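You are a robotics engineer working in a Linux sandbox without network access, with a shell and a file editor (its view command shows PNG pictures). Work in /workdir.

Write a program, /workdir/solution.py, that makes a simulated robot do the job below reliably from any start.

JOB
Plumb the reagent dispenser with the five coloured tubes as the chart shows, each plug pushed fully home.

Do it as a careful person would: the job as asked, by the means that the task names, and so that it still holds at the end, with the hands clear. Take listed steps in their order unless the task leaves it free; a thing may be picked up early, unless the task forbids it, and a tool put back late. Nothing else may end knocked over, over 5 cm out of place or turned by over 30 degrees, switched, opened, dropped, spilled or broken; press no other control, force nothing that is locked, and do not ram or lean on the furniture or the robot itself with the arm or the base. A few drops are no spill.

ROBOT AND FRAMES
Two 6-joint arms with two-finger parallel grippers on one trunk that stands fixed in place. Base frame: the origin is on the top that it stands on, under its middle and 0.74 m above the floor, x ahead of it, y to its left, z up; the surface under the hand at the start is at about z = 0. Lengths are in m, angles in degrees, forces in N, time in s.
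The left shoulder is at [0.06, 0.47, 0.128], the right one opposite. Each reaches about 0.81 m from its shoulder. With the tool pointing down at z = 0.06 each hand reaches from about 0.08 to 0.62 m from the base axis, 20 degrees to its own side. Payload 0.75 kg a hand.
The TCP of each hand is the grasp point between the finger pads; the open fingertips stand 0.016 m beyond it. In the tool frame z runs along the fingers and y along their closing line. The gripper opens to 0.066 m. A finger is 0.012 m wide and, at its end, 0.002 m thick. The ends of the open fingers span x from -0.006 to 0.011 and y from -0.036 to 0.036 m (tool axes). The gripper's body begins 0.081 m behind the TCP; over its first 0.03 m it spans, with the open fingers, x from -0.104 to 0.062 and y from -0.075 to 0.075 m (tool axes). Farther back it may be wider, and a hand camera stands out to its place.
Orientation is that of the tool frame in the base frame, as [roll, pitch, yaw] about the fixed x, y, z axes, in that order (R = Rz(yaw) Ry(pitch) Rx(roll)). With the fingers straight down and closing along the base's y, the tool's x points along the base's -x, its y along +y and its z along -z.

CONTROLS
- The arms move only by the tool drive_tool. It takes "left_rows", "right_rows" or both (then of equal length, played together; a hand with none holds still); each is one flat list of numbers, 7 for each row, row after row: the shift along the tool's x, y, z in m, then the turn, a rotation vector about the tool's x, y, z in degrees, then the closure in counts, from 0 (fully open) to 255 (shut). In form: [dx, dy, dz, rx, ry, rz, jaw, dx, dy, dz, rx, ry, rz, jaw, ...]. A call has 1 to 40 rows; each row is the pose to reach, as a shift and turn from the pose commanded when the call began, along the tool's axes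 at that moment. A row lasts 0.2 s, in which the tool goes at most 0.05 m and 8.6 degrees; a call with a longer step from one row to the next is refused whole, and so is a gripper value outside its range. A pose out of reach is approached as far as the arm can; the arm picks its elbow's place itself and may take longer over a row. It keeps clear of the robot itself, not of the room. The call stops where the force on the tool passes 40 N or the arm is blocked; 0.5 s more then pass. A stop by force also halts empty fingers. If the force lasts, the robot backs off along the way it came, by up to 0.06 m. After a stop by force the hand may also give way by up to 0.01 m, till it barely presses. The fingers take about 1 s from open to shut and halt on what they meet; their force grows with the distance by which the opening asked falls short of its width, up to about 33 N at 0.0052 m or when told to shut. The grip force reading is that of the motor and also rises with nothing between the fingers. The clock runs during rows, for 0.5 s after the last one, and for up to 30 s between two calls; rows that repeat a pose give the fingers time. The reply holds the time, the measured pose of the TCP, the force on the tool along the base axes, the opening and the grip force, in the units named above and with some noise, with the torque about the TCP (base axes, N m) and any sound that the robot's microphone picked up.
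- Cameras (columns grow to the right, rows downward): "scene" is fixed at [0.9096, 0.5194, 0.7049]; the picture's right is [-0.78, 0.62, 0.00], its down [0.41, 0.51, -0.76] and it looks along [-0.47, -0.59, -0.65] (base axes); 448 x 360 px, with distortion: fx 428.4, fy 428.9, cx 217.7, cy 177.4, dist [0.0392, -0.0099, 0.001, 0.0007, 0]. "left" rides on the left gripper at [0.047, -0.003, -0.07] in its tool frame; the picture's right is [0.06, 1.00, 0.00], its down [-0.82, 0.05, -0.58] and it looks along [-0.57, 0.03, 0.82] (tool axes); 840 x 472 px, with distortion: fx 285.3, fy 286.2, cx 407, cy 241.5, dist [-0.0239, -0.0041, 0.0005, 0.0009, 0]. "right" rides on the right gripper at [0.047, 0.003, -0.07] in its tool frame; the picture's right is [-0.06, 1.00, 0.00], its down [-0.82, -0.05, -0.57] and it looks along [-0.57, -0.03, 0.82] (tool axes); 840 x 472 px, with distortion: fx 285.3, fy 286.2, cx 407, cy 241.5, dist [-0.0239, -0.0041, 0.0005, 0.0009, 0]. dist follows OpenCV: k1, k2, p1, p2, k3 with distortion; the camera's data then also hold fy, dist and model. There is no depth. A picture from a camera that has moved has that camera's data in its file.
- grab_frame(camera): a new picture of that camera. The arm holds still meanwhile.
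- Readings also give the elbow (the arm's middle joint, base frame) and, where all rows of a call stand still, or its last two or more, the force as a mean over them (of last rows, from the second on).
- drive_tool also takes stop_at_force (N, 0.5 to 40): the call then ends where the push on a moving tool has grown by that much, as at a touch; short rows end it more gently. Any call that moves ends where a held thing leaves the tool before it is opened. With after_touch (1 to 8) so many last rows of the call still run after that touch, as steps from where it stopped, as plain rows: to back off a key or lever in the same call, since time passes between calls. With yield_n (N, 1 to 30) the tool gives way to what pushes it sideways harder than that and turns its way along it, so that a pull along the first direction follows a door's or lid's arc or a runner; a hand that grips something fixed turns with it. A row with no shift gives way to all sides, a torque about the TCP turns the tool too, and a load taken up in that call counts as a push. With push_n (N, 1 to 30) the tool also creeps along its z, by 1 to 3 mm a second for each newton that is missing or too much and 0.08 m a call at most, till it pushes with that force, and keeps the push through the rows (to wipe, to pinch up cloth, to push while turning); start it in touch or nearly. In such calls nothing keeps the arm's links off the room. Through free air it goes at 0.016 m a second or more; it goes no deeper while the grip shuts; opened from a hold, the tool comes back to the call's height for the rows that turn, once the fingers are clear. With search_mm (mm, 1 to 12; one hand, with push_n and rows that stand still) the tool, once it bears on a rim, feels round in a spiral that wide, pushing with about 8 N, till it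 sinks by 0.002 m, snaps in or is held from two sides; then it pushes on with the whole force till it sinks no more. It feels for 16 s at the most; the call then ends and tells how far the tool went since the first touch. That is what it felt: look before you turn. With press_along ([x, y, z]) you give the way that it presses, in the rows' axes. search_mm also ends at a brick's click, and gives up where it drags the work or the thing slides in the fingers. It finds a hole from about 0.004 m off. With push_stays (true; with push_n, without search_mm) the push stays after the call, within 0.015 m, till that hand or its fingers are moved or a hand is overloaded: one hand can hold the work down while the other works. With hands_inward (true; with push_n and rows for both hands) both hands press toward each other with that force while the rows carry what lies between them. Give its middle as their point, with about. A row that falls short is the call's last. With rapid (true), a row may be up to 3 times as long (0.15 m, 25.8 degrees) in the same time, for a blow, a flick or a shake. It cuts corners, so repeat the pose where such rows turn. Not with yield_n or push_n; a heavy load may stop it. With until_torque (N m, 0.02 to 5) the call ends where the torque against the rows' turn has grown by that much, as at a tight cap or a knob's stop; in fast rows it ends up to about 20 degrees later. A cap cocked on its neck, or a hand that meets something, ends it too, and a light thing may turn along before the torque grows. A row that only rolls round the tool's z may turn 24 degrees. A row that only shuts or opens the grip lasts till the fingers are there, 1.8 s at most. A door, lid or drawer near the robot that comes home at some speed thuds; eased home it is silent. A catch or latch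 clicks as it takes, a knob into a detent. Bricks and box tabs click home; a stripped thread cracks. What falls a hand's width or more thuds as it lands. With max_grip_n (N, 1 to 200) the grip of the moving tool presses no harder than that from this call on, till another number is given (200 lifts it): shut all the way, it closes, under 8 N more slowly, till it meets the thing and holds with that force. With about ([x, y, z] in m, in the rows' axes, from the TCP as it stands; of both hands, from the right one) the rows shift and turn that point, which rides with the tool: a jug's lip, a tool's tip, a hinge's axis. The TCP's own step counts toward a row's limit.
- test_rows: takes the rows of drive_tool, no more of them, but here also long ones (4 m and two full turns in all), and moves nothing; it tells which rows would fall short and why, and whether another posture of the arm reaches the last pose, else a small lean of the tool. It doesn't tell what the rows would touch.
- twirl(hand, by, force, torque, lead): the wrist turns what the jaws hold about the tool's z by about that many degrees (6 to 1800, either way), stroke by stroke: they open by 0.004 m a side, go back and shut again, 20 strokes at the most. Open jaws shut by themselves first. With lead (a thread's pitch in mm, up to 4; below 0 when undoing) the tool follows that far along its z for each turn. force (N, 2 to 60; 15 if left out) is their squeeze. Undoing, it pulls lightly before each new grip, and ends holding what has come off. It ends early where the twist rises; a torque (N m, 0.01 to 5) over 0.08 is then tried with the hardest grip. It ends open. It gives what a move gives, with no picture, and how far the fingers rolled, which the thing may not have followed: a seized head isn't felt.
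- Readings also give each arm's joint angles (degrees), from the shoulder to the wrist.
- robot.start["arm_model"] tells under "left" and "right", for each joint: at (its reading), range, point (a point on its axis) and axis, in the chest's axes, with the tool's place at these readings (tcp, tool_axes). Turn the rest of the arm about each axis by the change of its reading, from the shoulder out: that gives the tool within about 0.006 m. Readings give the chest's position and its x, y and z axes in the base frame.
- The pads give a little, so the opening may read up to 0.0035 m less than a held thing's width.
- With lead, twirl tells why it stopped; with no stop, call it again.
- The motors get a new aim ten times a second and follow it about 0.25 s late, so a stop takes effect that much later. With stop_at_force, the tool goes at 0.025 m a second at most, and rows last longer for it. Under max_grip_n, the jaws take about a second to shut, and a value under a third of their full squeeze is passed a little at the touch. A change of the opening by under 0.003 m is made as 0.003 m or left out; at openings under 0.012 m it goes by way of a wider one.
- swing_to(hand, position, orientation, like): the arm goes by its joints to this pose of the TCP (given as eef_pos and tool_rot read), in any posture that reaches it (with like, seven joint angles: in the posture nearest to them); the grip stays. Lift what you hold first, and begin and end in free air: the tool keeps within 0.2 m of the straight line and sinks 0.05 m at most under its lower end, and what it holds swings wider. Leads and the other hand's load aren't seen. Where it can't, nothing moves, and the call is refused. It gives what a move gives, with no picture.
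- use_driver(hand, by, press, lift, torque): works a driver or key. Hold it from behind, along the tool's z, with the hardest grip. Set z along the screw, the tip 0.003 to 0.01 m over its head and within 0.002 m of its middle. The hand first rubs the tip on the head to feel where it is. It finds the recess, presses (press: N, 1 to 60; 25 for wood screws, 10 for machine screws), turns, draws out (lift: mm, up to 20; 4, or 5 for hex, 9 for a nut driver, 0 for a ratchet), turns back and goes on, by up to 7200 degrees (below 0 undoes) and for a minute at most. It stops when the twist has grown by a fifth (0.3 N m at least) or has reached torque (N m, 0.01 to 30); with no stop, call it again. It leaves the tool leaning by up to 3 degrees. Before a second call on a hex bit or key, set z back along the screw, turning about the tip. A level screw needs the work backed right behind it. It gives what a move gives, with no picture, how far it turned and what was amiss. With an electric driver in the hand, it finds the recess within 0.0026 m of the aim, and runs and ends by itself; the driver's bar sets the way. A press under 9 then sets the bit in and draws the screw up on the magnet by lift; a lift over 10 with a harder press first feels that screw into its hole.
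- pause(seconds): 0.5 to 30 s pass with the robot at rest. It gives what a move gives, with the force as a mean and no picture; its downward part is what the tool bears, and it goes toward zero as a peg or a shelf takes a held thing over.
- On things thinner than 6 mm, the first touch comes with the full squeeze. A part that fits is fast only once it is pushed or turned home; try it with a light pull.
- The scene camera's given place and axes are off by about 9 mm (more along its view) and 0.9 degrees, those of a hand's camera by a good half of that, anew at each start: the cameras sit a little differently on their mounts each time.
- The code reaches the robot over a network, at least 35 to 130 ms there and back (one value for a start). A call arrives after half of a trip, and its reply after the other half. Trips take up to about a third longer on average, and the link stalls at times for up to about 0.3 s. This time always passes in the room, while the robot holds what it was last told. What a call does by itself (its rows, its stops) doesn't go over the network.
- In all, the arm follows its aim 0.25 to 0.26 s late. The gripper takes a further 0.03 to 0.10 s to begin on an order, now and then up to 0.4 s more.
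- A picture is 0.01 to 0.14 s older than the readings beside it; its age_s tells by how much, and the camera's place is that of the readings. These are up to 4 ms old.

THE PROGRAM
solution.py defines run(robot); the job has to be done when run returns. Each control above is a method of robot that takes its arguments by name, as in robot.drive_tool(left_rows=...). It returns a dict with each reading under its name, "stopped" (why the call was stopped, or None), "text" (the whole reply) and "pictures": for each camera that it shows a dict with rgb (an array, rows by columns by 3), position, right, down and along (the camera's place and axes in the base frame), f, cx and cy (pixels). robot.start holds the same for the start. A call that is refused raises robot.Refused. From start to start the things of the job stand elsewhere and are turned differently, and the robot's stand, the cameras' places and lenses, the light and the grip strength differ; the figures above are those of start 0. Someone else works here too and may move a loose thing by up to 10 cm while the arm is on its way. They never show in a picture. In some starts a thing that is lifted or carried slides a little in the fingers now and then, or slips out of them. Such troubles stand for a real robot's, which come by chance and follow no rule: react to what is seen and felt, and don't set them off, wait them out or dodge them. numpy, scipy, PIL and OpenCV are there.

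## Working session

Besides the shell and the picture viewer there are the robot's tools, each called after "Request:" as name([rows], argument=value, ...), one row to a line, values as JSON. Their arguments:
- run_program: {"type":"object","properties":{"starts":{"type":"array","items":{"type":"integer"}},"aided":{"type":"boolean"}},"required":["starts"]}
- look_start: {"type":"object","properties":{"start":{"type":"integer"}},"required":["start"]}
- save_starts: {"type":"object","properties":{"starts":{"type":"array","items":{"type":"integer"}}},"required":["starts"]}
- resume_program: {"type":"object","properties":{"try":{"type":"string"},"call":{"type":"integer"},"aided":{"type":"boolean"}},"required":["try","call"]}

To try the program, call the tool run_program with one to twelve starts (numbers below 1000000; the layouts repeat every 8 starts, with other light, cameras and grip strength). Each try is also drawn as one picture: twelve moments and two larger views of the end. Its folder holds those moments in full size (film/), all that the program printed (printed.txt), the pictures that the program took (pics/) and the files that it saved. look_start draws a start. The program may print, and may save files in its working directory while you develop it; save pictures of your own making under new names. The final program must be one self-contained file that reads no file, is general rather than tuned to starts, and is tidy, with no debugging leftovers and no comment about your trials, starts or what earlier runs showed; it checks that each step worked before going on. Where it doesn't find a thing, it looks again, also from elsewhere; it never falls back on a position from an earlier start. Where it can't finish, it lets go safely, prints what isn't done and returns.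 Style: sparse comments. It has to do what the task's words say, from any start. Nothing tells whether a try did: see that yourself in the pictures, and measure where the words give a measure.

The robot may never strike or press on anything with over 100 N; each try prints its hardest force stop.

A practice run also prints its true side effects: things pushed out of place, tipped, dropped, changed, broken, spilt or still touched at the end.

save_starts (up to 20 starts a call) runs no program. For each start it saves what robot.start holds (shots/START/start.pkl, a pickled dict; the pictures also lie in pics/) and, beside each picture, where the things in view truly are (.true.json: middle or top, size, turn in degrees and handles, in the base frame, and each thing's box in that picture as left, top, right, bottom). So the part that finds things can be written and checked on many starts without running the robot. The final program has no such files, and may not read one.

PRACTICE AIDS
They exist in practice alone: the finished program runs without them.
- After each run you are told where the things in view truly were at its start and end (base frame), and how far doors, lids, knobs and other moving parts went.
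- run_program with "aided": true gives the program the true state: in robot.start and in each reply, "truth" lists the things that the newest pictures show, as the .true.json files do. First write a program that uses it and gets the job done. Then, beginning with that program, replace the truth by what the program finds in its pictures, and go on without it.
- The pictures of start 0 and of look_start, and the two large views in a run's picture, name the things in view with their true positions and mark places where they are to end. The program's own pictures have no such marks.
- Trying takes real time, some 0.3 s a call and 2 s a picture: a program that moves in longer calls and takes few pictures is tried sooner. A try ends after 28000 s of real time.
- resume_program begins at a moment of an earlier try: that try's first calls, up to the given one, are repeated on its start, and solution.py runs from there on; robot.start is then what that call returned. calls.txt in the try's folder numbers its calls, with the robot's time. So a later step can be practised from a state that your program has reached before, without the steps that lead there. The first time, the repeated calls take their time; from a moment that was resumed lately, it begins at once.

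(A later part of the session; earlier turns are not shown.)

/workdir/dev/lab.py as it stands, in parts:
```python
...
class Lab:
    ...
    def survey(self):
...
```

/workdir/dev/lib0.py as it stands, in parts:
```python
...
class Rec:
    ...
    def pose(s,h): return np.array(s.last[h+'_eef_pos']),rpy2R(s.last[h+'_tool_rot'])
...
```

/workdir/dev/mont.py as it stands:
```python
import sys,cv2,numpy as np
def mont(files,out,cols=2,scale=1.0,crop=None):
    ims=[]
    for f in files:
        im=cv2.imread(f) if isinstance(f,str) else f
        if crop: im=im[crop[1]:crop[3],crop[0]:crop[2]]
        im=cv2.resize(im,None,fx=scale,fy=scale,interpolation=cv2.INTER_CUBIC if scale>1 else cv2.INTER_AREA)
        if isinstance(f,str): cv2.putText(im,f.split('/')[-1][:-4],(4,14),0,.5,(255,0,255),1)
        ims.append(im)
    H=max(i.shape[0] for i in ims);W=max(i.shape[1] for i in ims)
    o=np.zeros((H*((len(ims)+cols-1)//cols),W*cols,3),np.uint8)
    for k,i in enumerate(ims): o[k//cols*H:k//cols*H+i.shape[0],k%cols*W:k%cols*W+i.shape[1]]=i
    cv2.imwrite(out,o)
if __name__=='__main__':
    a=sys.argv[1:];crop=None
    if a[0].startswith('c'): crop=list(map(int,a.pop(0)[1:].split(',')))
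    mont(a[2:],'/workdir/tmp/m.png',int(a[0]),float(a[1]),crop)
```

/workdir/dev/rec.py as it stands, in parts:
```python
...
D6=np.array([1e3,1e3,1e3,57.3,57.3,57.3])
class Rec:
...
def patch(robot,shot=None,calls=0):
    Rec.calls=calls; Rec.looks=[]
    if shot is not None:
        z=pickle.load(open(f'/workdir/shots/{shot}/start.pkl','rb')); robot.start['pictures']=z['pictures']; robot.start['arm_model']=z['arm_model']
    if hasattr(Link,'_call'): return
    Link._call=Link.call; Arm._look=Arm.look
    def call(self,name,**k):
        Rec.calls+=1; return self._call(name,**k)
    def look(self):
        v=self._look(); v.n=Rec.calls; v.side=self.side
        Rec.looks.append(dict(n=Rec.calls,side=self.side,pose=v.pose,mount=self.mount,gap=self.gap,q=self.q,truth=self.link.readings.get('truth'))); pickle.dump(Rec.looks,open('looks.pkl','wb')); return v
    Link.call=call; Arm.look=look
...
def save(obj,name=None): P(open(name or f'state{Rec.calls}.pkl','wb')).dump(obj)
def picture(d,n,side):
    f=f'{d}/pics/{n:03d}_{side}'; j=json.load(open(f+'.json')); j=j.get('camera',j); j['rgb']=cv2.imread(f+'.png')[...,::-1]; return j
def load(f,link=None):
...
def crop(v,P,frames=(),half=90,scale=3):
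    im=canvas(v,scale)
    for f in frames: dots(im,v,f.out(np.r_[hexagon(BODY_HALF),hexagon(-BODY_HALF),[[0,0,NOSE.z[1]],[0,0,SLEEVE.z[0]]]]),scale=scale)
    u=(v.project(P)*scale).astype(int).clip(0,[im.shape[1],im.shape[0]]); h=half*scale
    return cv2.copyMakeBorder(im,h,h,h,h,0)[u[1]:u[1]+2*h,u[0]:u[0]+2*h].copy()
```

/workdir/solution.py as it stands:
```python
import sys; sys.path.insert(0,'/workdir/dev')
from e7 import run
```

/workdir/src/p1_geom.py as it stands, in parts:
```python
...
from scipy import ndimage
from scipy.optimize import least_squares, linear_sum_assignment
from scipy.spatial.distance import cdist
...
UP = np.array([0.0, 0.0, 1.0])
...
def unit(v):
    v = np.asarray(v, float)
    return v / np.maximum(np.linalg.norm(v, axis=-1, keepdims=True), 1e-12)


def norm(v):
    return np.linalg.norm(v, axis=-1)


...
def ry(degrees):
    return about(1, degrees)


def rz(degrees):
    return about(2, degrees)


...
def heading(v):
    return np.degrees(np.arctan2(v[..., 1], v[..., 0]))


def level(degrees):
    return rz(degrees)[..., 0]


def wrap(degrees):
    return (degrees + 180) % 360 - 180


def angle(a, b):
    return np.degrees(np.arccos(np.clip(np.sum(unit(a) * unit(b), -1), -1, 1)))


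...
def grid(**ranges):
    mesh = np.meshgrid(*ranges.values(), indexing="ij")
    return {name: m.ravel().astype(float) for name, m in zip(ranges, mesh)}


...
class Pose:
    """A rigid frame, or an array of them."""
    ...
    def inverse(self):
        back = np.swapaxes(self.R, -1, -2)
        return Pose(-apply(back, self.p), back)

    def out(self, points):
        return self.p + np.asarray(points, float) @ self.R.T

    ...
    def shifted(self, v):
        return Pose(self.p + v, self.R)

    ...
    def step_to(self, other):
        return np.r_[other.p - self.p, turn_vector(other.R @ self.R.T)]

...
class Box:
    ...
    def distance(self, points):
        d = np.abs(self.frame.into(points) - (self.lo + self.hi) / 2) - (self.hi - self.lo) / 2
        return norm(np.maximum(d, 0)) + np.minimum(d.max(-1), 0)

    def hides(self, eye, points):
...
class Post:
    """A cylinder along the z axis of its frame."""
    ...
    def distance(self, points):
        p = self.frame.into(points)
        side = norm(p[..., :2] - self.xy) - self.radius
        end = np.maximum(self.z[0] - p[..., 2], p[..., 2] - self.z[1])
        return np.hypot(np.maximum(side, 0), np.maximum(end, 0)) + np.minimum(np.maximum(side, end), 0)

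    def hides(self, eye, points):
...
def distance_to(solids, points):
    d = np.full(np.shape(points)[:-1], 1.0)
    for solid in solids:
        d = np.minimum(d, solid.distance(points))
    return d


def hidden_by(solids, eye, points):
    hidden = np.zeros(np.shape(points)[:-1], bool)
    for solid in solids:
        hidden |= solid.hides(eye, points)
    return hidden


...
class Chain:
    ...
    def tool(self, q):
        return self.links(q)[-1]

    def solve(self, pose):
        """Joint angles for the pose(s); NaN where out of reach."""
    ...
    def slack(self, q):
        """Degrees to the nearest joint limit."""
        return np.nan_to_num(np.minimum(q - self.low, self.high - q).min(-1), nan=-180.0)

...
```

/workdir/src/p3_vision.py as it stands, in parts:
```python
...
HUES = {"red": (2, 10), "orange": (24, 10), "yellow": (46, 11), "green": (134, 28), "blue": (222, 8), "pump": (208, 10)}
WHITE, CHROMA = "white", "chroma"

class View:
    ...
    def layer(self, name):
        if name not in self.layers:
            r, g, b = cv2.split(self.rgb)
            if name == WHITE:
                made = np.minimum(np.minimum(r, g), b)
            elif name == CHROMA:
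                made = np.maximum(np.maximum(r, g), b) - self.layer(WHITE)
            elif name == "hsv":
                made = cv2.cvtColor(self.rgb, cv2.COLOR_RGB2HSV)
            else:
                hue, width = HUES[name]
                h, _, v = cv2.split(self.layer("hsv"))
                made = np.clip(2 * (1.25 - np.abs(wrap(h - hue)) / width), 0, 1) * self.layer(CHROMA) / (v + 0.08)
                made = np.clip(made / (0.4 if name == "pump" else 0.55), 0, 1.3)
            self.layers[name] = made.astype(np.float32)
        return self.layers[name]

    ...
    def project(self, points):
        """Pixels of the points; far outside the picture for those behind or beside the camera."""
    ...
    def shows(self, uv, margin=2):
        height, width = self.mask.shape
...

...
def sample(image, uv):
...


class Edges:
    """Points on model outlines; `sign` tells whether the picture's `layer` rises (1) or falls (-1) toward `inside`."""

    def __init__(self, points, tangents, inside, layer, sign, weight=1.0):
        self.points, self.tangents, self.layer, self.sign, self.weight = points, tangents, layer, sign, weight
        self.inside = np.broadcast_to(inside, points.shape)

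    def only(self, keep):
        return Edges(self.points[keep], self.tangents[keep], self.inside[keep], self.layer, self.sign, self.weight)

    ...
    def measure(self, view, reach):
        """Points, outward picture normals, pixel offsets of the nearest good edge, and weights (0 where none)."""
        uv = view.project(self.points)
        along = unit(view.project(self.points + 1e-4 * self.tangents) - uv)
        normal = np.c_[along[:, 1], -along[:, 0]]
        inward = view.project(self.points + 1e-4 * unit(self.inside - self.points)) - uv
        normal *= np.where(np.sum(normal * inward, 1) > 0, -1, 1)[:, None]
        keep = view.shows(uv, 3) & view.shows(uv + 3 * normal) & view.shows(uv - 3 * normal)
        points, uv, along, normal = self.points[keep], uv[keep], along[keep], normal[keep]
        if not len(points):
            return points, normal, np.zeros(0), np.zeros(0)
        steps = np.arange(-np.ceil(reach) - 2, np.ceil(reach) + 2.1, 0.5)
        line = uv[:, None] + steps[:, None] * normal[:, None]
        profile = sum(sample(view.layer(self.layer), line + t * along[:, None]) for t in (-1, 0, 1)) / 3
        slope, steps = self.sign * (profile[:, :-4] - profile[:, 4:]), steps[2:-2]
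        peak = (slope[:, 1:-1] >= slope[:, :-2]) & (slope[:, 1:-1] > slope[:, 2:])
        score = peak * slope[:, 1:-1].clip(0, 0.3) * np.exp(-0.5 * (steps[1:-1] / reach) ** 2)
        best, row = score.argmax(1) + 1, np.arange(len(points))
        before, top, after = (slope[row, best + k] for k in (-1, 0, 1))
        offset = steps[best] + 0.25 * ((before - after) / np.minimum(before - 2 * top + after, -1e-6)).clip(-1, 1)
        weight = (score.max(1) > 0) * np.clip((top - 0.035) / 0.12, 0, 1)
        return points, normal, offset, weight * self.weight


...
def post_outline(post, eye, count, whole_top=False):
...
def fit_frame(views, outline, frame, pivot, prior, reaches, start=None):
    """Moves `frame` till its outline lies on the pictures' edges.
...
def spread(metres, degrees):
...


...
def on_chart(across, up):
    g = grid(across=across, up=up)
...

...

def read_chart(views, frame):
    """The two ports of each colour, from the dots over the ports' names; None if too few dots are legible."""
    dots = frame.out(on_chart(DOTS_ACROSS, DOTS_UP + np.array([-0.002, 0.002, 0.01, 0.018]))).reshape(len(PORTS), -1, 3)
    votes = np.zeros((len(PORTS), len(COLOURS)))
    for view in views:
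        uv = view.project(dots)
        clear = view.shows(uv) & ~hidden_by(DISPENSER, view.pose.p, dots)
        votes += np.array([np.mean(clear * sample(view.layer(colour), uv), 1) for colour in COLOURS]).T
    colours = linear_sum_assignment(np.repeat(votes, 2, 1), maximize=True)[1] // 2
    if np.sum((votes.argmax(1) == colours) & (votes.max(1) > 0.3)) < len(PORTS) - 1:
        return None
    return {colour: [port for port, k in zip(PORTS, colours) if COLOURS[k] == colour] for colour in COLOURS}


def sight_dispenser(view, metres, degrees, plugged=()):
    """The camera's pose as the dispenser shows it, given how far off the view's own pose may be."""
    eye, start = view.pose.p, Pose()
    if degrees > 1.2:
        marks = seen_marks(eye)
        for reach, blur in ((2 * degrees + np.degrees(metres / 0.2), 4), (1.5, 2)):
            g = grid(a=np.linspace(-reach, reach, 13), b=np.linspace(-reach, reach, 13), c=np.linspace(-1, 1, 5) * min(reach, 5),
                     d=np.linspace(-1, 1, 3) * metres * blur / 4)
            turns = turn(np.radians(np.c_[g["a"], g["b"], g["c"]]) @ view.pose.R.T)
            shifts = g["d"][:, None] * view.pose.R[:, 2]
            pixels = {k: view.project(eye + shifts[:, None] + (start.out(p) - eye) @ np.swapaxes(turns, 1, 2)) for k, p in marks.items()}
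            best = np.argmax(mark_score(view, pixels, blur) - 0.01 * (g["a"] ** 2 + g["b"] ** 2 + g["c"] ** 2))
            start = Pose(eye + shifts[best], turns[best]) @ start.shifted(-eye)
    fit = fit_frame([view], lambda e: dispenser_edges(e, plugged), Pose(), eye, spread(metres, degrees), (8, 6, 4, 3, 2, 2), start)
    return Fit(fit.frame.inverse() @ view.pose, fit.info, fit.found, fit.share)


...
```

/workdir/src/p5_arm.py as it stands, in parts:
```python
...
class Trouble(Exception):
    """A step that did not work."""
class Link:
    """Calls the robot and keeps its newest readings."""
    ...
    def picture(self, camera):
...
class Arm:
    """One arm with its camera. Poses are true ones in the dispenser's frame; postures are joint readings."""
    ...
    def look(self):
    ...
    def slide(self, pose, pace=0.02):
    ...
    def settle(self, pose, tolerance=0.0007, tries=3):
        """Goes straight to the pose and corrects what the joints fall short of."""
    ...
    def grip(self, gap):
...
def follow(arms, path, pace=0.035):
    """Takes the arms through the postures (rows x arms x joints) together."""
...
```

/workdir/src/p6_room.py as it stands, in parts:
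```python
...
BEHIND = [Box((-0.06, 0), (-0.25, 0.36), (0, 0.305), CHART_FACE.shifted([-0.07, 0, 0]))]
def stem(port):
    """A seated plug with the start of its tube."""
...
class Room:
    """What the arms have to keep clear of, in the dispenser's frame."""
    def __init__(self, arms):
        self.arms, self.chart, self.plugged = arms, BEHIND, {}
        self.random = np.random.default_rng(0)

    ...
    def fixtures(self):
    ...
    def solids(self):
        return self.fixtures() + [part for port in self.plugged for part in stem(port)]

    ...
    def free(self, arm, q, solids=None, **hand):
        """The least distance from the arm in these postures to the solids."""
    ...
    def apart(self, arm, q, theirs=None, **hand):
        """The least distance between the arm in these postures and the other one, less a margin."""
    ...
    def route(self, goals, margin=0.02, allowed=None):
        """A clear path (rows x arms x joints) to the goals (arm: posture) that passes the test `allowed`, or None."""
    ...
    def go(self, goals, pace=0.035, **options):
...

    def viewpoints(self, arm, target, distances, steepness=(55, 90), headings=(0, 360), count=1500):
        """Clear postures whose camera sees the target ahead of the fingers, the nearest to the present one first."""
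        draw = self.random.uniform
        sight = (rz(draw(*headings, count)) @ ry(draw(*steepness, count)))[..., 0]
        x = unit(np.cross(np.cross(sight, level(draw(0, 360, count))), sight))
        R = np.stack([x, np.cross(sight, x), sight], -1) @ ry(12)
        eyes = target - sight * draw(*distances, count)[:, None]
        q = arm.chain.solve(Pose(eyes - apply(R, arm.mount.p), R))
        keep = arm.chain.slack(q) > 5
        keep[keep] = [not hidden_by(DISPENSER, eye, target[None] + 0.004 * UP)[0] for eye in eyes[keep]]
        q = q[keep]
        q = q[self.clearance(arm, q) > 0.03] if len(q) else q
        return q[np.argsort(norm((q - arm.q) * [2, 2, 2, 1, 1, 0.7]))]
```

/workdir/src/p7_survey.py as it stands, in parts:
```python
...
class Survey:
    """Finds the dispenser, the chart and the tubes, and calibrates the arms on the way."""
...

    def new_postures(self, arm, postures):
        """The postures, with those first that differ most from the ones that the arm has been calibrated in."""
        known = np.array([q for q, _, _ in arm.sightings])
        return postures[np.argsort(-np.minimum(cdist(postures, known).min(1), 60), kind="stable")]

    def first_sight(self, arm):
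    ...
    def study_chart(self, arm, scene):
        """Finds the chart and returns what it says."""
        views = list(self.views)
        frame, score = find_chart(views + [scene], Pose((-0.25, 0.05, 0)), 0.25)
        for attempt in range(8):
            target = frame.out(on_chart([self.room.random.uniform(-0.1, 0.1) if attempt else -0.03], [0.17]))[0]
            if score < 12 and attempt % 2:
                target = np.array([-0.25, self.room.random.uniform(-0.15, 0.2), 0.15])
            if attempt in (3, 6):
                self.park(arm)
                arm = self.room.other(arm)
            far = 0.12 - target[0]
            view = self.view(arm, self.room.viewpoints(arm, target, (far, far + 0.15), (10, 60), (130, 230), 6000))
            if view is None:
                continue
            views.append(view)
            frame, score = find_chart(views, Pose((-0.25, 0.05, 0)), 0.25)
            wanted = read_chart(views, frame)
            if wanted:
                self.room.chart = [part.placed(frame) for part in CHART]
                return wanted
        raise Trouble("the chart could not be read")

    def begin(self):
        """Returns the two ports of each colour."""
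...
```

Request:
run_program(starts=[3,1], aided=true)

```text
start 3: the program ran to its end; ended at 55 s after 29 calls; force stops 0; side effects: none; picture: runs/017_start3/film.png
truly, at the start (base frame, m): red tube middle [0.484, -0.176, 0.003]; red plug middle [0.508, -0.055, 0.007], turned -81.0 degrees; red plug middle [0.472, -0.053, 0.007], turned -81.0 degrees; yellow tube middle [0.495, 0.207, 0.003]; yellow plug middle [0.494, 0.086, 0.007], turned -153.0 degrees; yellow plug middle [0.461, 0.099, 0.007], turned -173.0 degrees; blue tube middle [0.544, 0.256, 0.003]; blue plug middle [0.559, 0.169, 0.007], turned -88.0 degrees; blue plug middle [0.523, 0.17, 0.007], turned -88.0 degrees; green tube middle [0.566, 0.011, 0.003]; green plug middle [0.582, -0.072, 0.007], turned -90.0 degrees; green plug middle [0.546, -0.07, 0.007], turned -81.0 degrees; orange tube middle [0.564, -0.338, 0.003]; orange plug middle [0.567, -0.25, 0.007], turned -74.0 degrees; orange plug middle [0.532, -0.256, 0.007], turned -77.0 degrees; tubing chart middle [0.188, 0.148, 0.133], turned 89.0 degrees
truly, at the end (base frame, m): red tube middle [0.484, -0.176, 0.003]; red plug middle [0.508, -0.055, 0.007], turned -81.0 degrees; red plug middle [0.472, -0.053, 0.007], turned -81.0 degrees; yellow tube middle [0.495, 0.207, 0.003]; yellow plug middle [0.494, 0.086, 0.007], turned -153.0 degrees; yellow plug middle [0.461, 0.099, 0.007], turned -173.0 degrees; blue tube middle [0.544, 0.256, 0.003]; blue plug middle [0.559, 0.169, 0.007], turned -88.0 degrees; blue plug middle [0.523, 0.17, 0.007], turned -88.0 degrees; green tube middle [0.566, 0.011, 0.003]; green plug middle [0.582, -0.072, 0.007], turned -90.0 degrees; green plug middle [0.546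, -0.07, 0.007], turned -81.0 degrees; orange tube middle [0.564, -0.338, 0.003]; orange plug middle [0.567, -0.25, 0.007], turned -74.0 degrees; orange plug middle [0.532, -0.256, 0.007], turned -77.0 degrees; buffer bottle middle [0.375, -0.293, 0.064], turned 90.0 degrees
29 11 F [ 0.369 -0.003  0.001] chart [0.188 0.147 0.001] -2 A2B3C1TNTe cpu 15

start 1: the program ran to its end; ended at 66 s after 29 calls; force stops 0; side effects: none; picture: runs/017_start1/film.png
truly, at the start (base frame, m): red tube middle [0.206, -0.223, 0.004]; red plug middle [0.25, -0.11, 0.007], turned -16.0 degrees; red plug middle [0.219, -0.098, 0.007], turned -13.0 degrees; yellow tube middle [0.262, 0.153, 0.003]; yellow plug middle [0.252, 0.033, 0.007], turned -48.0 degrees; yellow plug middle [0.219, 0.048, 0.007], turned -128.0 degrees; blue tube middle [0.327, 0.291, 0.003]; blue plug middle [0.333, 0.202, 0.007], turned -93.0 degrees; blue plug middle [0.298, 0.207, 0.007], turned -144.0 degrees; green tube middle [0.268, 0.034, 0.003]; green plug middle [0.243, -0.032, 0.007], turned -37.0 degrees; green plug middle [0.207, -0.025, 0.007], turned -123.0 degrees; orange tube middle [0.279, -0.289, 0.003]; orange plug middle [0.322, -0.211, 0.007], turned -96.0 degrees; orange plug middle [0.296, -0.204, 0.007], turned -120.0 degrees; rinse bottle middle [0.125, -0.107, 0.064], turned 90.0 degrees
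truly, at the end (base frame, m): red tube middle [0.206, -0.223, 0.004]; yellow tube middle [0.262, 0.153, 0.003]; yellow plug middle [0.252, 0.033, 0.007], turned -48.0 degrees; yellow plug middle [0.219, 0.048, 0.007], turned -128.0 degrees; blue tube middle [0.327, 0.291, 0.003]; blue plug middle [0.333, 0.202, 0.007], turned -93.0 degrees; blue plug middle [0.298, 0.207, 0.007], turned -144.0 degrees; green tube middle [0.268, 0.034, 0.003]; orange tube middle [0.279, -0.289, 0.003]; orange plug middle [0.322, -0.211, 0.007], turned -96.0 degrees; orange plug middle [0.296, -0.204, 0.007], turned -120.0 degrees; buffer bottle middle [0.125, -0.243, 0.064], turned 90.0 degrees
29 11 F [0.132 0.054 0.   ] chart [-0.157  0.125  0.001] 1 A1B3C2TNTe cpu 22
```

```bash
cd /workdir; ls runs/017_start1/pics/*.png | xargs -n1 basename | tr '\n' ' '; python dev/mont.py 2 1.0 $(ls runs/017_start1/pics/*right.png | tail -1) $(ls runs/017_start3/pics/*right.png | tail -1)
```

```text
000_left.png 000_right.png 000_scene.png 006_scene.png 008_left.png 011_left.png 013_left.png 016_left.png 018_left.png 022_right.png 025_right.png 027_right.png 030_right.png 032_right.png 035_right.png 
```

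View /workdir/tmp/m.png

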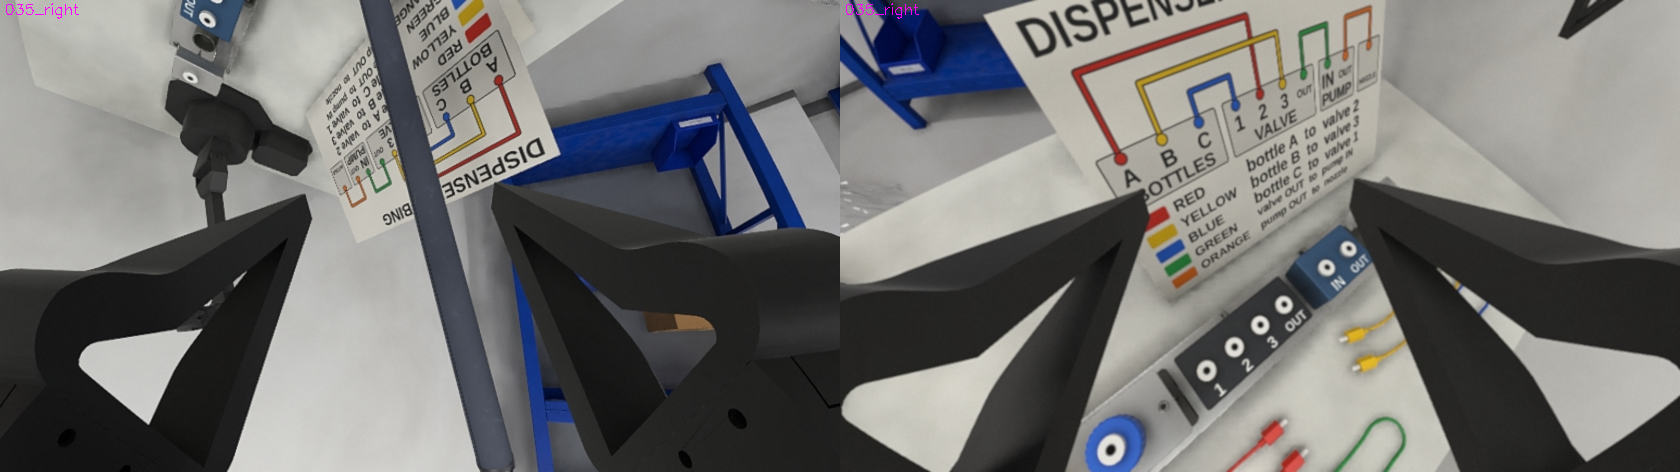

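```bash
cd /workdir; python - <<'E'
def sub(f,a,b,n=1):
    s=open(f).read(); assert s.count(a)>=1,(f,a); open(f,'w').write(s.replace(a,b,n))
s=open('src/p3_vision.py').read()
a=s.index('def read_chart'); b=s.index('def sight_dispenser')
s=s[:a]+'''def read_chart(views, frame):
    """The two ports of each colour, from the dots over the ports' names; None unless all dots are legible."""
    dots = frame.out(on_chart(DOTS_ACROSS, DOTS_UP + np.array([-0.002, 0.002, 0.01, 0.018]))).reshape(len(PORTS), -1, 3)
    votes = np.zeros((len(PORTS), len(COLOURS)))
    for view in views:
        uv = view.project(dots)
        vivid = view.shows(uv) * ~hidden_by(DISPENSER, view.pose.p, dots) * np.clip(sample(view.layer(CHROMA), uv) / 0.1 - 1.5, 0, 1)
        votes += np.array([np.mean(vivid * sample(view.layer(colour), uv), 1) for colour in COLOURS]).T
    wanted = {colour: [port for port, vote in zip(PORTS, votes) if vote[k] > 0.25 + 0.5 * vote.sum()] for k, colour in enumerate(COLOURS)}
    return wanted if all(len(ports) == 2 for ports in wanted.values()) else None


'''+s[b:]
s=s.replace('vote[k] > 0.25 + 0.5 * vote.sum()','vote[k] > 0.12 + 0.6 * vote.sum()')
s=s.replace('''        slope, steps = self.sign * (profile[:, :-4] - profile[:, 4:]), steps[2:-2]
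''','''        slope, steps = profile[:, :-4] - profile[:, 4:], steps[2:-2]
        slope = self.sign * slope if self.sign else np.abs(slope)
''').replace("rises (1) or falls (-1) toward `inside`.","rises (1), falls (-1) or does either (0) toward `inside`.")
s=s.replace('''            elif name == "hsv":''','''            elif name == SHADE:
                made = 0.7 * np.log(np.maximum(np.maximum(r, g), b) + 0.1)
            elif name == "hsv":''').replace('WHITE, CHROMA = "white", "chroma"','WHITE, CHROMA, SHADE = "white", "chroma", "shade"')
open('src/p3_vision.py','w').write(s)
sub('src/p1_geom.py','least_squares, linear_sum_assignment','least_squares')
sub('src/p7_survey.py','''            view = self.view(arm, self.room.viewpoints(arm, target, (far, far + 0.15), (10, 60), (130, 230), 6000))
''','''            postures = self.room.viewpoints(arm, target, (far, far + 0.15), (10, 60), (130, 230), 6000)
            view = self.view(arm, self.new_postures(arm, postures, [view.pose.p for view in views[len(self.views):]]))
''')
sub('src/p7_survey.py','''    def new_postures(self, arm, postures):
        """The postures, with those first that differ most from the ones that the arm has been calibrated in."""
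        known = np.array([q for q, _, _ in arm.sightings])
        return postures[np.argsort(-np.minimum(cdist(postures, known).min(1), 60), kind="stable")]
''','''    @staticmethod
    def new_postures(arm, postures, eyes=None):
        """The postures, first those that are far from these eyes, or else from the arm's earlier sightings."""
        if eyes is None:
            novelty = cdist(postures, [q for q, _, _ in arm.sightings]).min(1) / 60
        else:
            novelty = cdist((arm.chain.tool(postures) @ arm.mount).p, eyes + [9 * UP]).min(1) / 0.15
        return postures[np.argsort(-np.minimum(novelty, 1), kind="stable")]
''')
sub('dev/rec.py','''        Rec.calls+=1; return self._call(name,**k)''','''        Rec.calls+=1; Rec.pics+=name=='grab_frame'; return self._call(name,**k)''')
sub('dev/rec.py','Rec.calls=calls; Rec.looks=[]','Rec.calls=calls; Rec.looks=[]; Rec.pics=0')
sub('dev/rec.py','v.n=Rec.calls; v.side','v.n=Rec.pics; v.side')
sub('dev/rec.py','dict(n=Rec.calls,side','dict(n=Rec.pics,call=Rec.calls,side')
sub('dev/rec.py',"""f=f'{d}/pics/{n:03d}_{side}'; j=""","""f=sorted((x for x in glob.glob(d+'/pics/*.png') if '/000_' not in x),key=lambda x:int(os.path.basename(x).split('_')[0]))[n-1][:-4]; assert f.endswith(side),(f,side); j=""")
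E
cat > src/p4_plugs.py <<'E'


# ---------------------------------------------------------------- plugs in pictures

def hexagon(z):
    return BODY_RADIUS * level(30 + 60 * np.arange(6)) + z * UP


def plug_edges(eye, colour, near=False):
    """The outline of a plug for an eye at this place in the plug's frame; from near, its facets and its nose too."""
    ring = hexagon(0)
    following = np.roll(ring, -1, 0)
    facing = unit(ring + following) @ eye > BODY_RADIUS * np.cos(np.pi / 6)
    outline, creases = [], []
    for k in range(6):
        line = (ring[k] + np.linspace(-0.85, 0.85, 12)[:, None] * BODY_HALF * UP, np.tile(UP, (12, 1)))
        if facing[k] or facing[k - 1]:
            (outline if facing[k] != facing[k - 1] else creases).append(line)
        for end in (-1, 1):
            if facing[k] != (end * eye[2] > BODY_HALF):
                outline.append((ring[k] + np.linspace(0.14, 0.86, 5)[:, None] * (following[k] - ring[k]) + end * BODY_HALF * UP,
                                np.tile(unit(following[k] - ring[k]), (5, 1))))
    hull = Post((0, 0), BODY_RADIUS + 0.0005, (-BODY_HALF - 0.001, BODY_HALF + 0.001))
    tail = Post((0, 0), SLEEVE.radius + 0.0008, (SLEEVE.z[0] - 0.004, SLEEVE.z[1]))
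    tube = Post((0, 0), TUBE_RADIUS + 0.001, (SLEEVE.z[0] - 0.01, SLEEVE.z[0] - 0.0005))

    def against(edges, *parts):
        return edges.only(~hidden_by(parts, eye, eye + 3 * (edges.points - eye)))

    body = against(Edges(*map(np.vstack, zip(*outline or [(np.zeros((0, 3)),) * 2])), np.zeros(3), colour, 1), tail)
    groups = [body.only(~NOSE.hides(eye, body.points)), against(Edges(*post_outline(SLEEVE, eye, 20), colour, 1, 0.5), hull, tube)]
    if near:
        groups.append(against(Edges(*post_outline(NOSE, eye, 20), WHITE, 0, 0.5), hull))
        groups += [Edges(*line, np.zeros(3), SHADE, 0, 0.7) for line in creases]
    return groups


def plug_frame(centre, axis, top=UP):
    """A plug with this axis and with a flat toward `top`; arrays allowed."""
    axis = unit(axis)
    y = unit(np.cross(axis, top) + [0, 1e-9, 0])
    return Pose(centre, np.stack([np.cross(y, axis), y, axis], -1))


class Plug:
    """A plug with the pictures that show it."""

    def __init__(self, colour, frame, views=(), score=0.0):
        self.colour, self.frame, self.views, self.score = colour, frame, list(views), score

    @property
    def axis(self):
        return self.frame.R[:, 2]

    @property
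    def lying(self):
        return self.frame.p[2] < 0.0105 and abs(self.axis[2]) < 0.15


PATCH = np.stack(np.meshgrid(*[np.arange(-24, 25) * 0.001] * 2), -1)


def plug_templates(axes):
    """Weights on PATCH that favour a plug's colour inside its silhouette; the axes are given in the patch's frame."""
    along = unit(axes[:, :2] + 1e-6)[:, None, None]
    flat, deep = norm(axes[:, :2])[:, None, None], axes[:, 2, None, None]
    u, v = np.sum(PATCH * along, -1), np.abs(PATCH[..., 0] * along[..., 1] - PATCH[..., 1] * along[..., 0])

    def part(z, radius, grown=0.0):
        bulge = np.abs(deep) * np.sqrt(np.maximum(radius ** 2 - v * v, 0)) + grown
        return (v < radius + grown) & (u > z[0] * flat - bulge) & (u < z[1] * flat + bulge)

    body, near = (part((-BODY_HALF, BODY_HALF), 0.0075, grown) for grown in (0, 0.004))
    sleeve, nose = part(SLEEVE.z, SLEEVE.radius) & ~body, part(NOSE.z, NOSE.radius) & (~body | (deep < 0))
    weights = np.select([nose, body, sleeve, near & ~part((-0.03, 0), 0.0045)], [-2.0, 1.0, 2.0, -1.0], 0)
    return (weights / np.abs(weights).sum((1, 2), keepdims=True)).reshape(len(axes), -1).astype(np.float32)


def plug_scores(view, colour, centres, axes, screens=DISPENSER[1:6]):
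    """How well a plug matches at each of these nearby centres with each axis, from -1 to 1."""
    ray = unit(centres[0] - view.pose.p)
    right = unit(np.cross(view.pose.R[:, 1], ray))
    basis = np.array([right, np.cross(ray, right), ray])
    points = centres[:, None] + PATCH.reshape(-1, 2) @ basis[:2]
    uv = view.project(points)
    shown = view.shows(uv) & ~hidden_by(screens, view.pose.p, points[0] - 0.02 * ray)
    return (shown * (2 * sample(view.layer(colour), uv).clip(0, 1) - 1)).astype(np.float32) @ plug_templates(axes @ basis.T).T


def blobs(view, colour):
    """Rays through the thick patches of the colour, each with the distance at which it would be a plug."""
    thick = cv2.distanceTransform(((view.layer(colour) > 0.5) & ~view.mask).astype(np.uint8), cv2.DIST_L2, 5)
    thick = cv2.GaussianBlur(thick, (0, 0), 1.5)
    rows, columns = np.nonzero((thick >= cv2.dilate(thick, np.ones((7, 7)))) & (thick > 2.5))
    uv, radii, keep = np.c_[columns, rows].astype(float), thick[rows, columns], []
    for k in np.argsort(-radii)[:200]:
        if all(norm(uv[k] - uv[j]) > 1.3 * radii[j] for j in keep):
            keep.append(k)
    if not keep:
        return []
    rays = view.rays(uv[keep])
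    return list(zip(rays, BODY_FLAT * view.focal[0] / radii[keep] / (rays @ view.pose.R[:, 2]) ** 1.5))


def plug_places(views, colour, possible):
    """Where plugs may be: where a blob's ray meets the table, or the ray of a blob in another view."""
    def fits(distance, expected):
        return 0.55 < distance / expected < 1.6

    rays = [(view.pose.p, ray, far) for view in views for ray, far in blobs(view, colour) if far < 0.9]
    places = [eye + ray * (BODY_FLAT - eye[2]) / ray[2] for eye, ray, far in rays if ray[2] < -0.15 and fits((BODY_FLAT - eye[2]) / ray[2], far)]
    for (a, u, u_far), (b, v, v_far) in itertools.combinations(rays, 2):
        if norm(a - b) > 0.02 and u @ v < 0.99:
            s, t = np.linalg.lstsq(np.c_[u, -v], b - a, rcond=None)[0]
            middle = (a + s * u + b + t * v) / 2
            if fits(s, u_far) and fits(t, v_far) and norm(a + s * u - middle) < 0.004 and middle[2] > 0.012:
                places.append(middle)
    kept = []
    for place in places:
        if possible(place) and all(norm(place - k) > 0.005 for k in kept):
            kept.append(place)
    return kept


def match_plug(views, colour, place):
    """The best plug near the place, with its score in each view."""
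    lying = place[2] < 0.012
    g = grid(yaw=np.arange(0, 360, 10 if lying else 15), dip=(0,) if lying else (-25, 0, 20, 40, 58, 72, 84))
    axes = (rz(g["yaw"]) @ ry(g["dip"]))[..., 0]
    g = grid(x=(0, -2, 2, -4, 4), y=(0, -2, 2, -4, 4), z=(0,) if lying else (0, -3, 3))
    centres = place + 0.001 * np.c_[g["x"], g["y"], g["z"]]
    scores = np.array([plug_scores(view, colour, centres, axes) for view in views])
    i, j = np.unravel_index(np.argmax(scores.sum(0)), scores.shape[1:])
    return plug_frame(centres[i], axes[j]), scores[:, i, j]


def refine_plug(views, colour, frame, metres, degrees, reaches=(5, 4, 3, 2, 2), near=False):
    """Fits a plug's outline; the leeway is given along and about the plug's own axes."""
    axes = np.kron(np.eye(2), frame.R)
    return fit_frame(views, lambda eye: plug_edges(eye, colour, near), frame, frame.p, axes @ spread(metres, degrees) @ axes.T, reaches)


def refine_any_roll(views, colour, frame, metres, degrees):
    """The better of two close fits: with the hexagon as it is, and turned by half a facet."""
    rough = refine_plug(views, colour, frame, metres, degrees, (8, 6, 4)).frame
    return max((refine_plug(views, colour, rough @ Pose(R=rz(roll)), metres, degrees, (4, 4, 3, 2, 2), True) for roll in (0, 30)),
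               key=lambda fit: fit.share)


def find_plugs(views, colour, possible):
    """The plugs of the colour at places that pass the test `possible`, the clearest first."""
    found = []
    for place in plug_places(views, colour, possible):
        seeing = [view for view in views if view.shows(view.project(place), 6) and not hidden_by(DISPENSER, view.pose.p, place[None])[0]]
        if seeing:
            frame, scores = match_plug(seeing, colour, place)
            if scores.max() > 0.5 and np.sum(scores > 0.35) >= (1 if place[2] < 0.012 else 2):
                found.append(Plug(colour, frame, [view for view, score in zip(seeing, scores) if score > 0.35], scores.sum()))
    plugs = []
    for plug in sorted(found, key=lambda p: -p.score - 0.1 * p.lying):
        eye = plug.views[0].pose.p
        if all(norm(np.cross(unit(p.frame.p - eye), plug.frame.p - eye)) > 0.011 for p in plugs):
            leeway = ((0.001, 0.002, 0.002), (8, 3, 3)) if plug.lying else (0.003, (12, 12, 20))
            plug.frame = refine_plug(plug.views, colour, plug.frame, *leeway).frame
            plugs.append(plug)
    return plugs
E
```

```text
(no output)
```

```bash
cd /workdir; python - <<'E'
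def sub(f,a,b,n=1):
    s=open(f).read(); assert s.count(a)>=1,(f,a); open(f,'w').write(s.replace(a,b,n))
sub('src/p6_room.py','self.arms, self.chart, self.plugged = arms, BEHIND, {}','self.arms, self.chart, self.plugged, self.hanging = arms, BEHIND, {}, []')
sub('src/p6_room.py','return self.fixtures() + [part','return self.fixtures() + self.hanging + [part')
sub('src/p6_room.py','headings=(0, 360), count=1500):','headings=(0, 360), count=1500, near=None):')
sub('src/p6_room.py','the nearest to the present one first','the nearest to `near` or the present one first')
sub('src/p6_room.py','norm((q - arm.q) *','norm((q - (arm.q if near is None else near)) *')
sub('src/p5_arm.py','''    @property
    def tool(self):
        return self.chain.tool(self.q)
''','''    @property
    def tool(self):
        return self.chain.tool(self.q)

    @property
    def grasp(self):
        """The tool's pose in the frame of the held plug, whose x is taken toward the hand."""
        return plug_frame(self.held.frame.p, self.held.axis, -UP).inverse()
''')
E
cat > src/p8_job.py <<'E'


# ---------------------------------------------------------------- the job

PAD = np.array([0.0025, 0, 0.0125])
LEAN = 53.0
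DANGLE_HEIGHT = 0.075
HOVER = 0.0145


def grasp_pose(lean=LEAN, flip=0.0, yaw=0.0):
    """The tool in a plug's frame, leaning by so many degrees from the plug's axis toward its x."""
    R = rx(yaw) @ ry(-lean) @ rz(flip)
    return Pose(-0.0015 * UP - R @ PAD, R)


def seat_frame(port, degrees):
    """The frame of a plug that is home in the port, with its x toward this heading."""
    y, z = PORTS[port]
    x = level(degrees)
    return plug_frame(np.array([0, y, z + BODY_HALF]) + 0 * x, 0 * x - UP, x)


def on_bench(place):
    return BENCH.distance(place) < 0 and distance_to(DISPENSER[1:6], place) > 0.003 and distance_to(CAPS, place) > 0.006


class Job:
    def __init__(self, robot):
        self.link = Link(robot)
        self.arms = [Arm(self.link, side) for side in SIDES]
        self.room = Room(self.arms)
        self.survey = Survey(self.link, self.room)
        self.wanted, self.hang = {}, {}

    # ---- planning

    def ease(self, arm, tools, gap, solids=None):
        """How much room the arm has with the tool in these poses, in metres; nearness to a joint's limit counts as less."""
        q = arm.chain.solve(tools)
        ease = 0.002 * arm.chain.slack(q).clip(-10, 10)
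        able = ease > 0
        if able.any():
            solids = self.room.solids() if solids is None else solids
            ease[able] = np.minimum(ease[able], self.room.free(arm, q[able], solids, gap=gap, tips=False))
        return ease

    def seat_ease(self, arm, port, grasp, solids=None):
        """For each of HEADINGS, the room that the arm has while it pushes a plug into the port."""
        seats = seat_frame(port, HEADINGS) @ grasp
        return np.min([self.ease(arm, seats.shifted(h * UP), 0.02, solids) for h in (-0.001, 0.04)], 0)

    def best_seat(self, arm, port, grasp):
        ease = self.seat_ease(arm, port, grasp)
        best = np.argmax(ease + 0.3 * ndimage.uniform_filter1d(ease, 7, mode="wrap"))
        return seat_frame(port, HEADINGS[best]), ease[best]

    def schedule(self, below):
        """Orders the tubes and shares out their ports so that the hands have most room; `below` lists (lower, upper) tubes."""
        bare = {(arm, port): self.seat_ease(arm, port, grasp_pose(), self.room.fixtures()) for arm in self.arms for port in PORTS}
        beside = {(arm, port, other): self.seat_ease(arm, port, grasp_pose(), stem(other))
                  for arm, port in bare for other in PORTS if 0 < abs(PORTS[other][0] - PORTS[port][0]) < 0.12}

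        def cost(arm, port, taken):
            ease = np.min([bare[arm, port]] + [beside.get((arm, port, other), bare[arm, port]) for other in taken], 0).max()
            return np.exp(-ease / 0.004)

        plans = {frozenset(): (0.0, [])}
        for count in range(len(COLOURS)):
            for done, (sum_so_far, steps) in [item for item in plans.items() if len(item[0]) == count]:
                taken = [port for colour in done for port in self.wanted[colour]]
                for colour, (a, b), flip in itertools.product(COLOURS, (self.arms, self.arms[::-1]), (1, -1)):
                    first, second = self.wanted[colour][::flip]
                    crossed = (a.side == "left") == (PORTS[first][0] < PORTS[second][0])
                    total = sum_so_far + cost(a, first, taken) + cost(b, second, taken + [first]) + 0.1 * crossed
                    total += sum(0.3 for lower, upper in below if lower == colour and upper not in done)
                    if colour not in done and total < plans.get(done | {colour}, (np.inf,))[0]:
                        plans[done | {colour}] = (total, steps + [(colour, {a: first, b: second})])
        return plans[frozenset(COLOURS)][1]

    def grasps(self, arm, plug, others=()):
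        """The arm's ways to take the plug, the best first: cost, the plug's frame, and the tool in it."""
        if plug.lying:
            g = grid(lean=(LEAN, 60, 70, 80, 90, 105, 120), flip=(0, 180), yaw=(0, -12, 12, -24, 24), roll=(0,))
        else:
            g = grid(lean=(LEAN, 60, 70, 90), flip=(0, 180), yaw=(0,), roll=np.arange(0, 360, 10))
        frames = plug_frame(plug.frame.p, plug.axis) @ Pose(np.zeros((len(g["roll"]), 3)), rz(g["roll"]))
        grasps = grasp_pose(g["lean"], g["flip"], g["yaw"])
        tools = frames @ grasps
        solids = [solid for solid in self.room.solids() if solid not in self.room.hanging]
        ease = np.minimum(self.ease(arm, tools, 0.03, solids), self.ease(arm, tools.back(0.05), 0.03, solids))
        able = np.nonzero(ease > 0.001)[0]
        q = arm.chain.solve(tools[able])
        ease[able] = np.minimum(ease[able], self.room.apart(arm, q, gap=0.03))
        cost = np.abs(g["lean"] - LEAN) / 10 + g["flip"] / 60 + np.abs(g["yaw"]) / 12 + 4 * np.exp(-ease / 0.005)
        cost[able] += 2 * np.exp(-self.room.free(arm, q, others, gap=0.028) / 0.003)
        return [(cost[k], frames[k], grasps[k]) for k in np.argsort(cost) if ease[k] > 0.001]

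    # ---- taking hold

    def close_in(self, arm, plug, frame, grasp, gap):
        """From a stand-off, homes in on the plug by eye and takes it."""
        for back in (0.05, 0.02):
            arm.settle((frame @ grasp).back(back), 0.002, 1)
            view = arm.look()
            plug = self.follow_plug(plug, view)
            frame = plug_frame(plug.frame.p, plug.axis * [1, 1, not plug.lying], frame.R[:, 0])
        arm.settle(frame @ grasp, tries=2)
        expected = arm.tool.inverse() @ plug.frame
        arm.grip(0)
        if not 0.0115 < arm.gap < 0.0175:
            raise Trouble(f"the fingers did not close on the {plug.colour} plug")
        arm.held = Plug(plug.colour, Pose(expected.p * [1, 0, 1], plug_frame(UP, expected.R[:, 2] * [1, 0, 1], expected.R[:, 0]).R))

    def follow_plug(self, plug, view):
        """The plug as one more picture shows it."""
        g = grid(x=np.arange(-10, 11, 2), y=np.arange(-10, 11, 2))
        shifts = 0.001 * np.c_[g["x"], g["y"]] @ (np.eye(3)[:2] if plug.lying else view.pose.R.T[:2])
        centres = plug.frame.p + shifts[np.argsort(norm(shifts))]
        axes = (rz(np.array([0, -10, 10, -20, 20]) * plug.lying) @ plug.frame.R)[..., 2]
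        scores = plug_scores(view, plug.colour, centres, axes)
        i, j = np.unravel_index(np.argmax(scores), scores.shape)
        if scores[i, j] < 0.35:
            raise Trouble(f"the {plug.colour} plug is no longer where it was")
        if plug.lying:
            start = plug_frame(centres[i] * [1, 1, 0] + BODY_FLAT * UP, axes[j] * [1, 1, 0])
            return Plug(plug.colour, refine_plug([view], plug.colour, start, (0.0005, 0.003, 0.003), (8, 1, 3), (8, 6, 4, 3, 2)).frame, [view])
        views = [view] + (plug.views[:2] if norm(centres[i] - plug.frame.p) < 0.0035 else [])
        return Plug(plug.colour, refine_any_roll(views, plug.colour, Pose(centres[i], plug.frame.R), 0.003, (6, 6, 20)).frame, views)

    def inspect(self, arm):
        """Measures how the plug sits in the fingers; returns the picture."""
        if arm.gap < 0.0115:
            arm.held = None
            raise Trouble("a plug slipped out of the fingers")
        view, plug = arm.look(), arm.held
        own = view.at(arm.mount)
        along = plug.frame.p + np.array([0, -2, 2, -4, 4, -6, 6, -9, 9])[:, None] * 0.001 * plug.axis
        start = Pose(along[np.argmax(plug_scores(own, plug.colour, along, plug.axis[None], ()))], plug.frame.R)
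        fit = refine_any_roll([own], plug.colour, start, 0.002, (5, 5, 20))
        arm.held = Plug(plug.colour, fit.frame, score=fit.share)
        return view

    def pick(self, colour):
        plugs = find_plugs(self.survey.views, colour, on_bench)[:2]
        options = []
        for arm, plug in itertools.product(self.arms, plugs):
            others = [Post((0, 0), BODY_RADIUS, (-0.012, 0.02), p.frame) for p in plugs if p is not plug]
            options += [(cost, frame, grasp, arm, plug) for cost, frame, grasp in self.grasps(arm, plug, others)[:1]]
        if not options:
            raise Trouble(f"no {colour} plug within reach")
        _, frame, grasp, arm, plug = min(options, key=lambda option: option[0])
        arm.grip(0.029)
        self.room.go({arm: arm.chain.solve((frame @ grasp).back(0.05))})
        self.close_in(arm, plug, frame, grasp, 0.029)
        arm.slide(arm.tool.back(0.02).shifted(0.02 * UP))
        self.inspect(arm)

    def catch_ease(self, arm, place):
        frames = plug_frame(place + 0 * level(HEADINGS), 0 * level(HEADINGS) - UP, level(HEADINGS))
        return self.ease(arm, frames @ grasp_pose(), 0.03), frames @ grasp_pose()

    def dangle(self, holder):
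        """Lifts the held plug till the other one hangs where the other hand can get at it; returns that place."""
        catcher, colour = self.room.other(holder), holder.held.colour
        middle = np.mean([PORTS[port][0] for port in self.wanted[colour]])
        g = grid(x=(0.12, 0.15), y=np.arange(-0.24, 0.25, 0.03), yaw=np.arange(0, 360, 15), rise=(0, 20, 40))
        places = np.c_[g["x"], g["y"], np.full(len(g["x"]), DANGLE_HEIGHT)]
        raised = (self.hang[colour] + 0.0007 * g["rise"])[:, None] * UP + 0.06 * level(g["yaw"])
        tools = plug_frame(places + raised, (rz(g["yaw"]) @ ry(-g["rise"]))[..., 0]) @ holder.grasp
        spots, index = np.unique(places, axis=0, return_inverse=True)
        choice = np.array([np.sum(self.catch_ease(catcher, spot + [0.02, 0, 0])[0] > 0.015) for spot in spots])[index.ravel()]
        q = holder.chain.solve(tools)
        toward = heading(places - holder.chain.shoulder.p)
        cost = np.abs(g["y"] - middle) / 0.1 + 3 * np.exp(-choice / 6) + 3 * np.exp(-self.ease(holder, tools, 0.015) / 0.005)
        cost += np.abs(g["rise"] - 20) / 80 + np.abs(wrap(heading(tools.R[..., 2]) - toward)) / 60 + np.nan_to_num(norm(q - holder.q)) / 300
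        for k in np.argsort(cost)[:6]:
            path = self.room.route({holder: q[k]}, 0.03) if holder.chain.slack(q[k]) > 0 else None
            if path is not None:
                follow([holder], path, 0.025)
                return places[k]
        raise Trouble("no room to let the tube hang")

    def spot_hanging(self, catcher, colour, place):
        """The plug that hangs near this place."""
        top = self.room.other(catcher).tool.p[2]
        self.room.hanging = [Post(place[:2], 0.04, (0, top))]
        ease, tools = self.catch_ease(catcher, place)
        best = tools[np.argmax(ndimage.uniform_filter1d(ease, 9, mode="wrap"))]
        facing = heading(best.R[:, 2])
        views = []
        for _ in range(4):
            postures = self.room.viewpoints(catcher, place, (0.2, 0.26), (25, 50), (facing - 45, facing + 45), 4000, catcher.chain.solve(best))
            eyes = [view.pose.p for view in views] + [9 * UP]
            view = self.survey.view(catcher, postures[cdist((catcher.chain.tool(postures) @ catcher.mount).p, eyes).min(1) > 0.07])
            views += [view] * (view is not None)
            plugs = find_plugs(views, colour, lambda p: norm((p - place)[:2]) < 0.15 and p[2] < top - 0.08 and on_bench(p)) if views[1:] else []
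            if plugs:
                return plugs[0]
        raise Trouble(f"the free {colour} plug was not found")

    def catch(self, holder):
        catcher, colour = self.room.other(holder), holder.held.colour
        catcher.grip(FULL_GAP)
        plug = self.spot_hanging(catcher, colour, self.dangle(holder))
        self.room.hanging = [Post(plug.frame.p[:2], 0.01, (0, plug.frame.p[2] + 0.1))]
        options = self.grasps(catcher, plug)
        if not options:
            raise Trouble(f"the free {colour} plug is out of reach")
        _, frame, grasp = options[0]
        catcher.grip(0.036)
        self.room.go({catcher: catcher.chain.solve((frame @ grasp).back(0.05))})
        self.room.hanging = []
        self.close_in(catcher, plug, frame, grasp, 0.036)
        self.inspect(catcher)


HEADINGS = np.arange(0, 360, 5.0)
E
cat > dev/e8.py <<'E'
from rec import *
def truth(job,col):
    B=job.room.base; return [(B.out(t['centre']),t['yaw'],t['tilt']) for t in job.link.readings.get('truth',[]) if t['name']==col+' plug']
def spy():
    f0=Job.follow_plug; i0=Job.inspect; s0=Job.spot_hanging
    def follow_plug(self,plug,view):
        try: r=f0(self,plug,view)
        except Trouble: Rec.ims.append(crop(view,plug.frame.p,[plug.frame],100,2)); raise
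        print(' follow',view.n,(plug.frame.step_to(r.frame)*D6).round(1),'tilt',round(angle(r.axis,-UP))); Rec.ims.append(crop(view,r.frame.p,[r.frame],100,2)); return r
    def inspect(self,arm):
        h=arm.held.frame; v=i0(self,arm); g=arm.grasp; print(' held',arm.side,v.n,'gap',arm.gap,'pad',(g.out(PAD)*1e3).round(1),'lean',angle(g.R[:,2],UP).round(1),'chg',(h.step_to(arm.held.frame)*D6).round(1),round(arm.held.score,2))
        Rec.ims.append(crop(v.at(arm.mount),arm.held.frame.p,[arm.held.frame],100,2)); return v
    def spot(self,c,col,place):
        p=s0(self,c,col,place); o=self.room.other(c); H=o.tool@o.held.frame; print(' hanging',col,'want',place.round(3),'at',p.frame.p.round(3),'held',H.p.round(3),H.R[:,2].round(2),'tilt',round(angle(p.axis,-UP)),len(p.views))
        for v in p.views: Rec.ims.append(crop(v,p.frame.p,[p.frame],200,1))
        return p
    Job.follow_plug=follow_plug; Job.inspect=inspect; Job.spot_hanging=spot
def run(robot):
    patch(robot); Rec.ims=[]; spy(); job=Job(robot)
    job.wanted=job.survey.begin(); save(job); print('calls',Rec.calls,''.join(p[-1] for k in job.wanted for p in job.wanted[k]))
    t=time.time(); plan=job.schedule([]); print([(c,[(a.side[0],p) for a,p in d.items()]) for c,d in plan],time.time()-t)
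    for c,(a,b) in job.wanted.items(): job.hang[c]=abs(PORTS[a][0]-PORTS[b][0])+.13
    try:
        job.pick('orange'); save(job); print('calls',Rec.calls); h=[a for a in job.arms if a.held][0]
        job.catch(h); save(job); print('calls',Rec.calls); robot.grab_frame(camera='scene')
    except Exception: print(traceback.format_exc()[-700:])
    if Rec.ims: mont.mont(Rec.ims,'m.png',4,1)
E
sed -i 's/e7/e8/' solution.py
```

```text
(no output)
```

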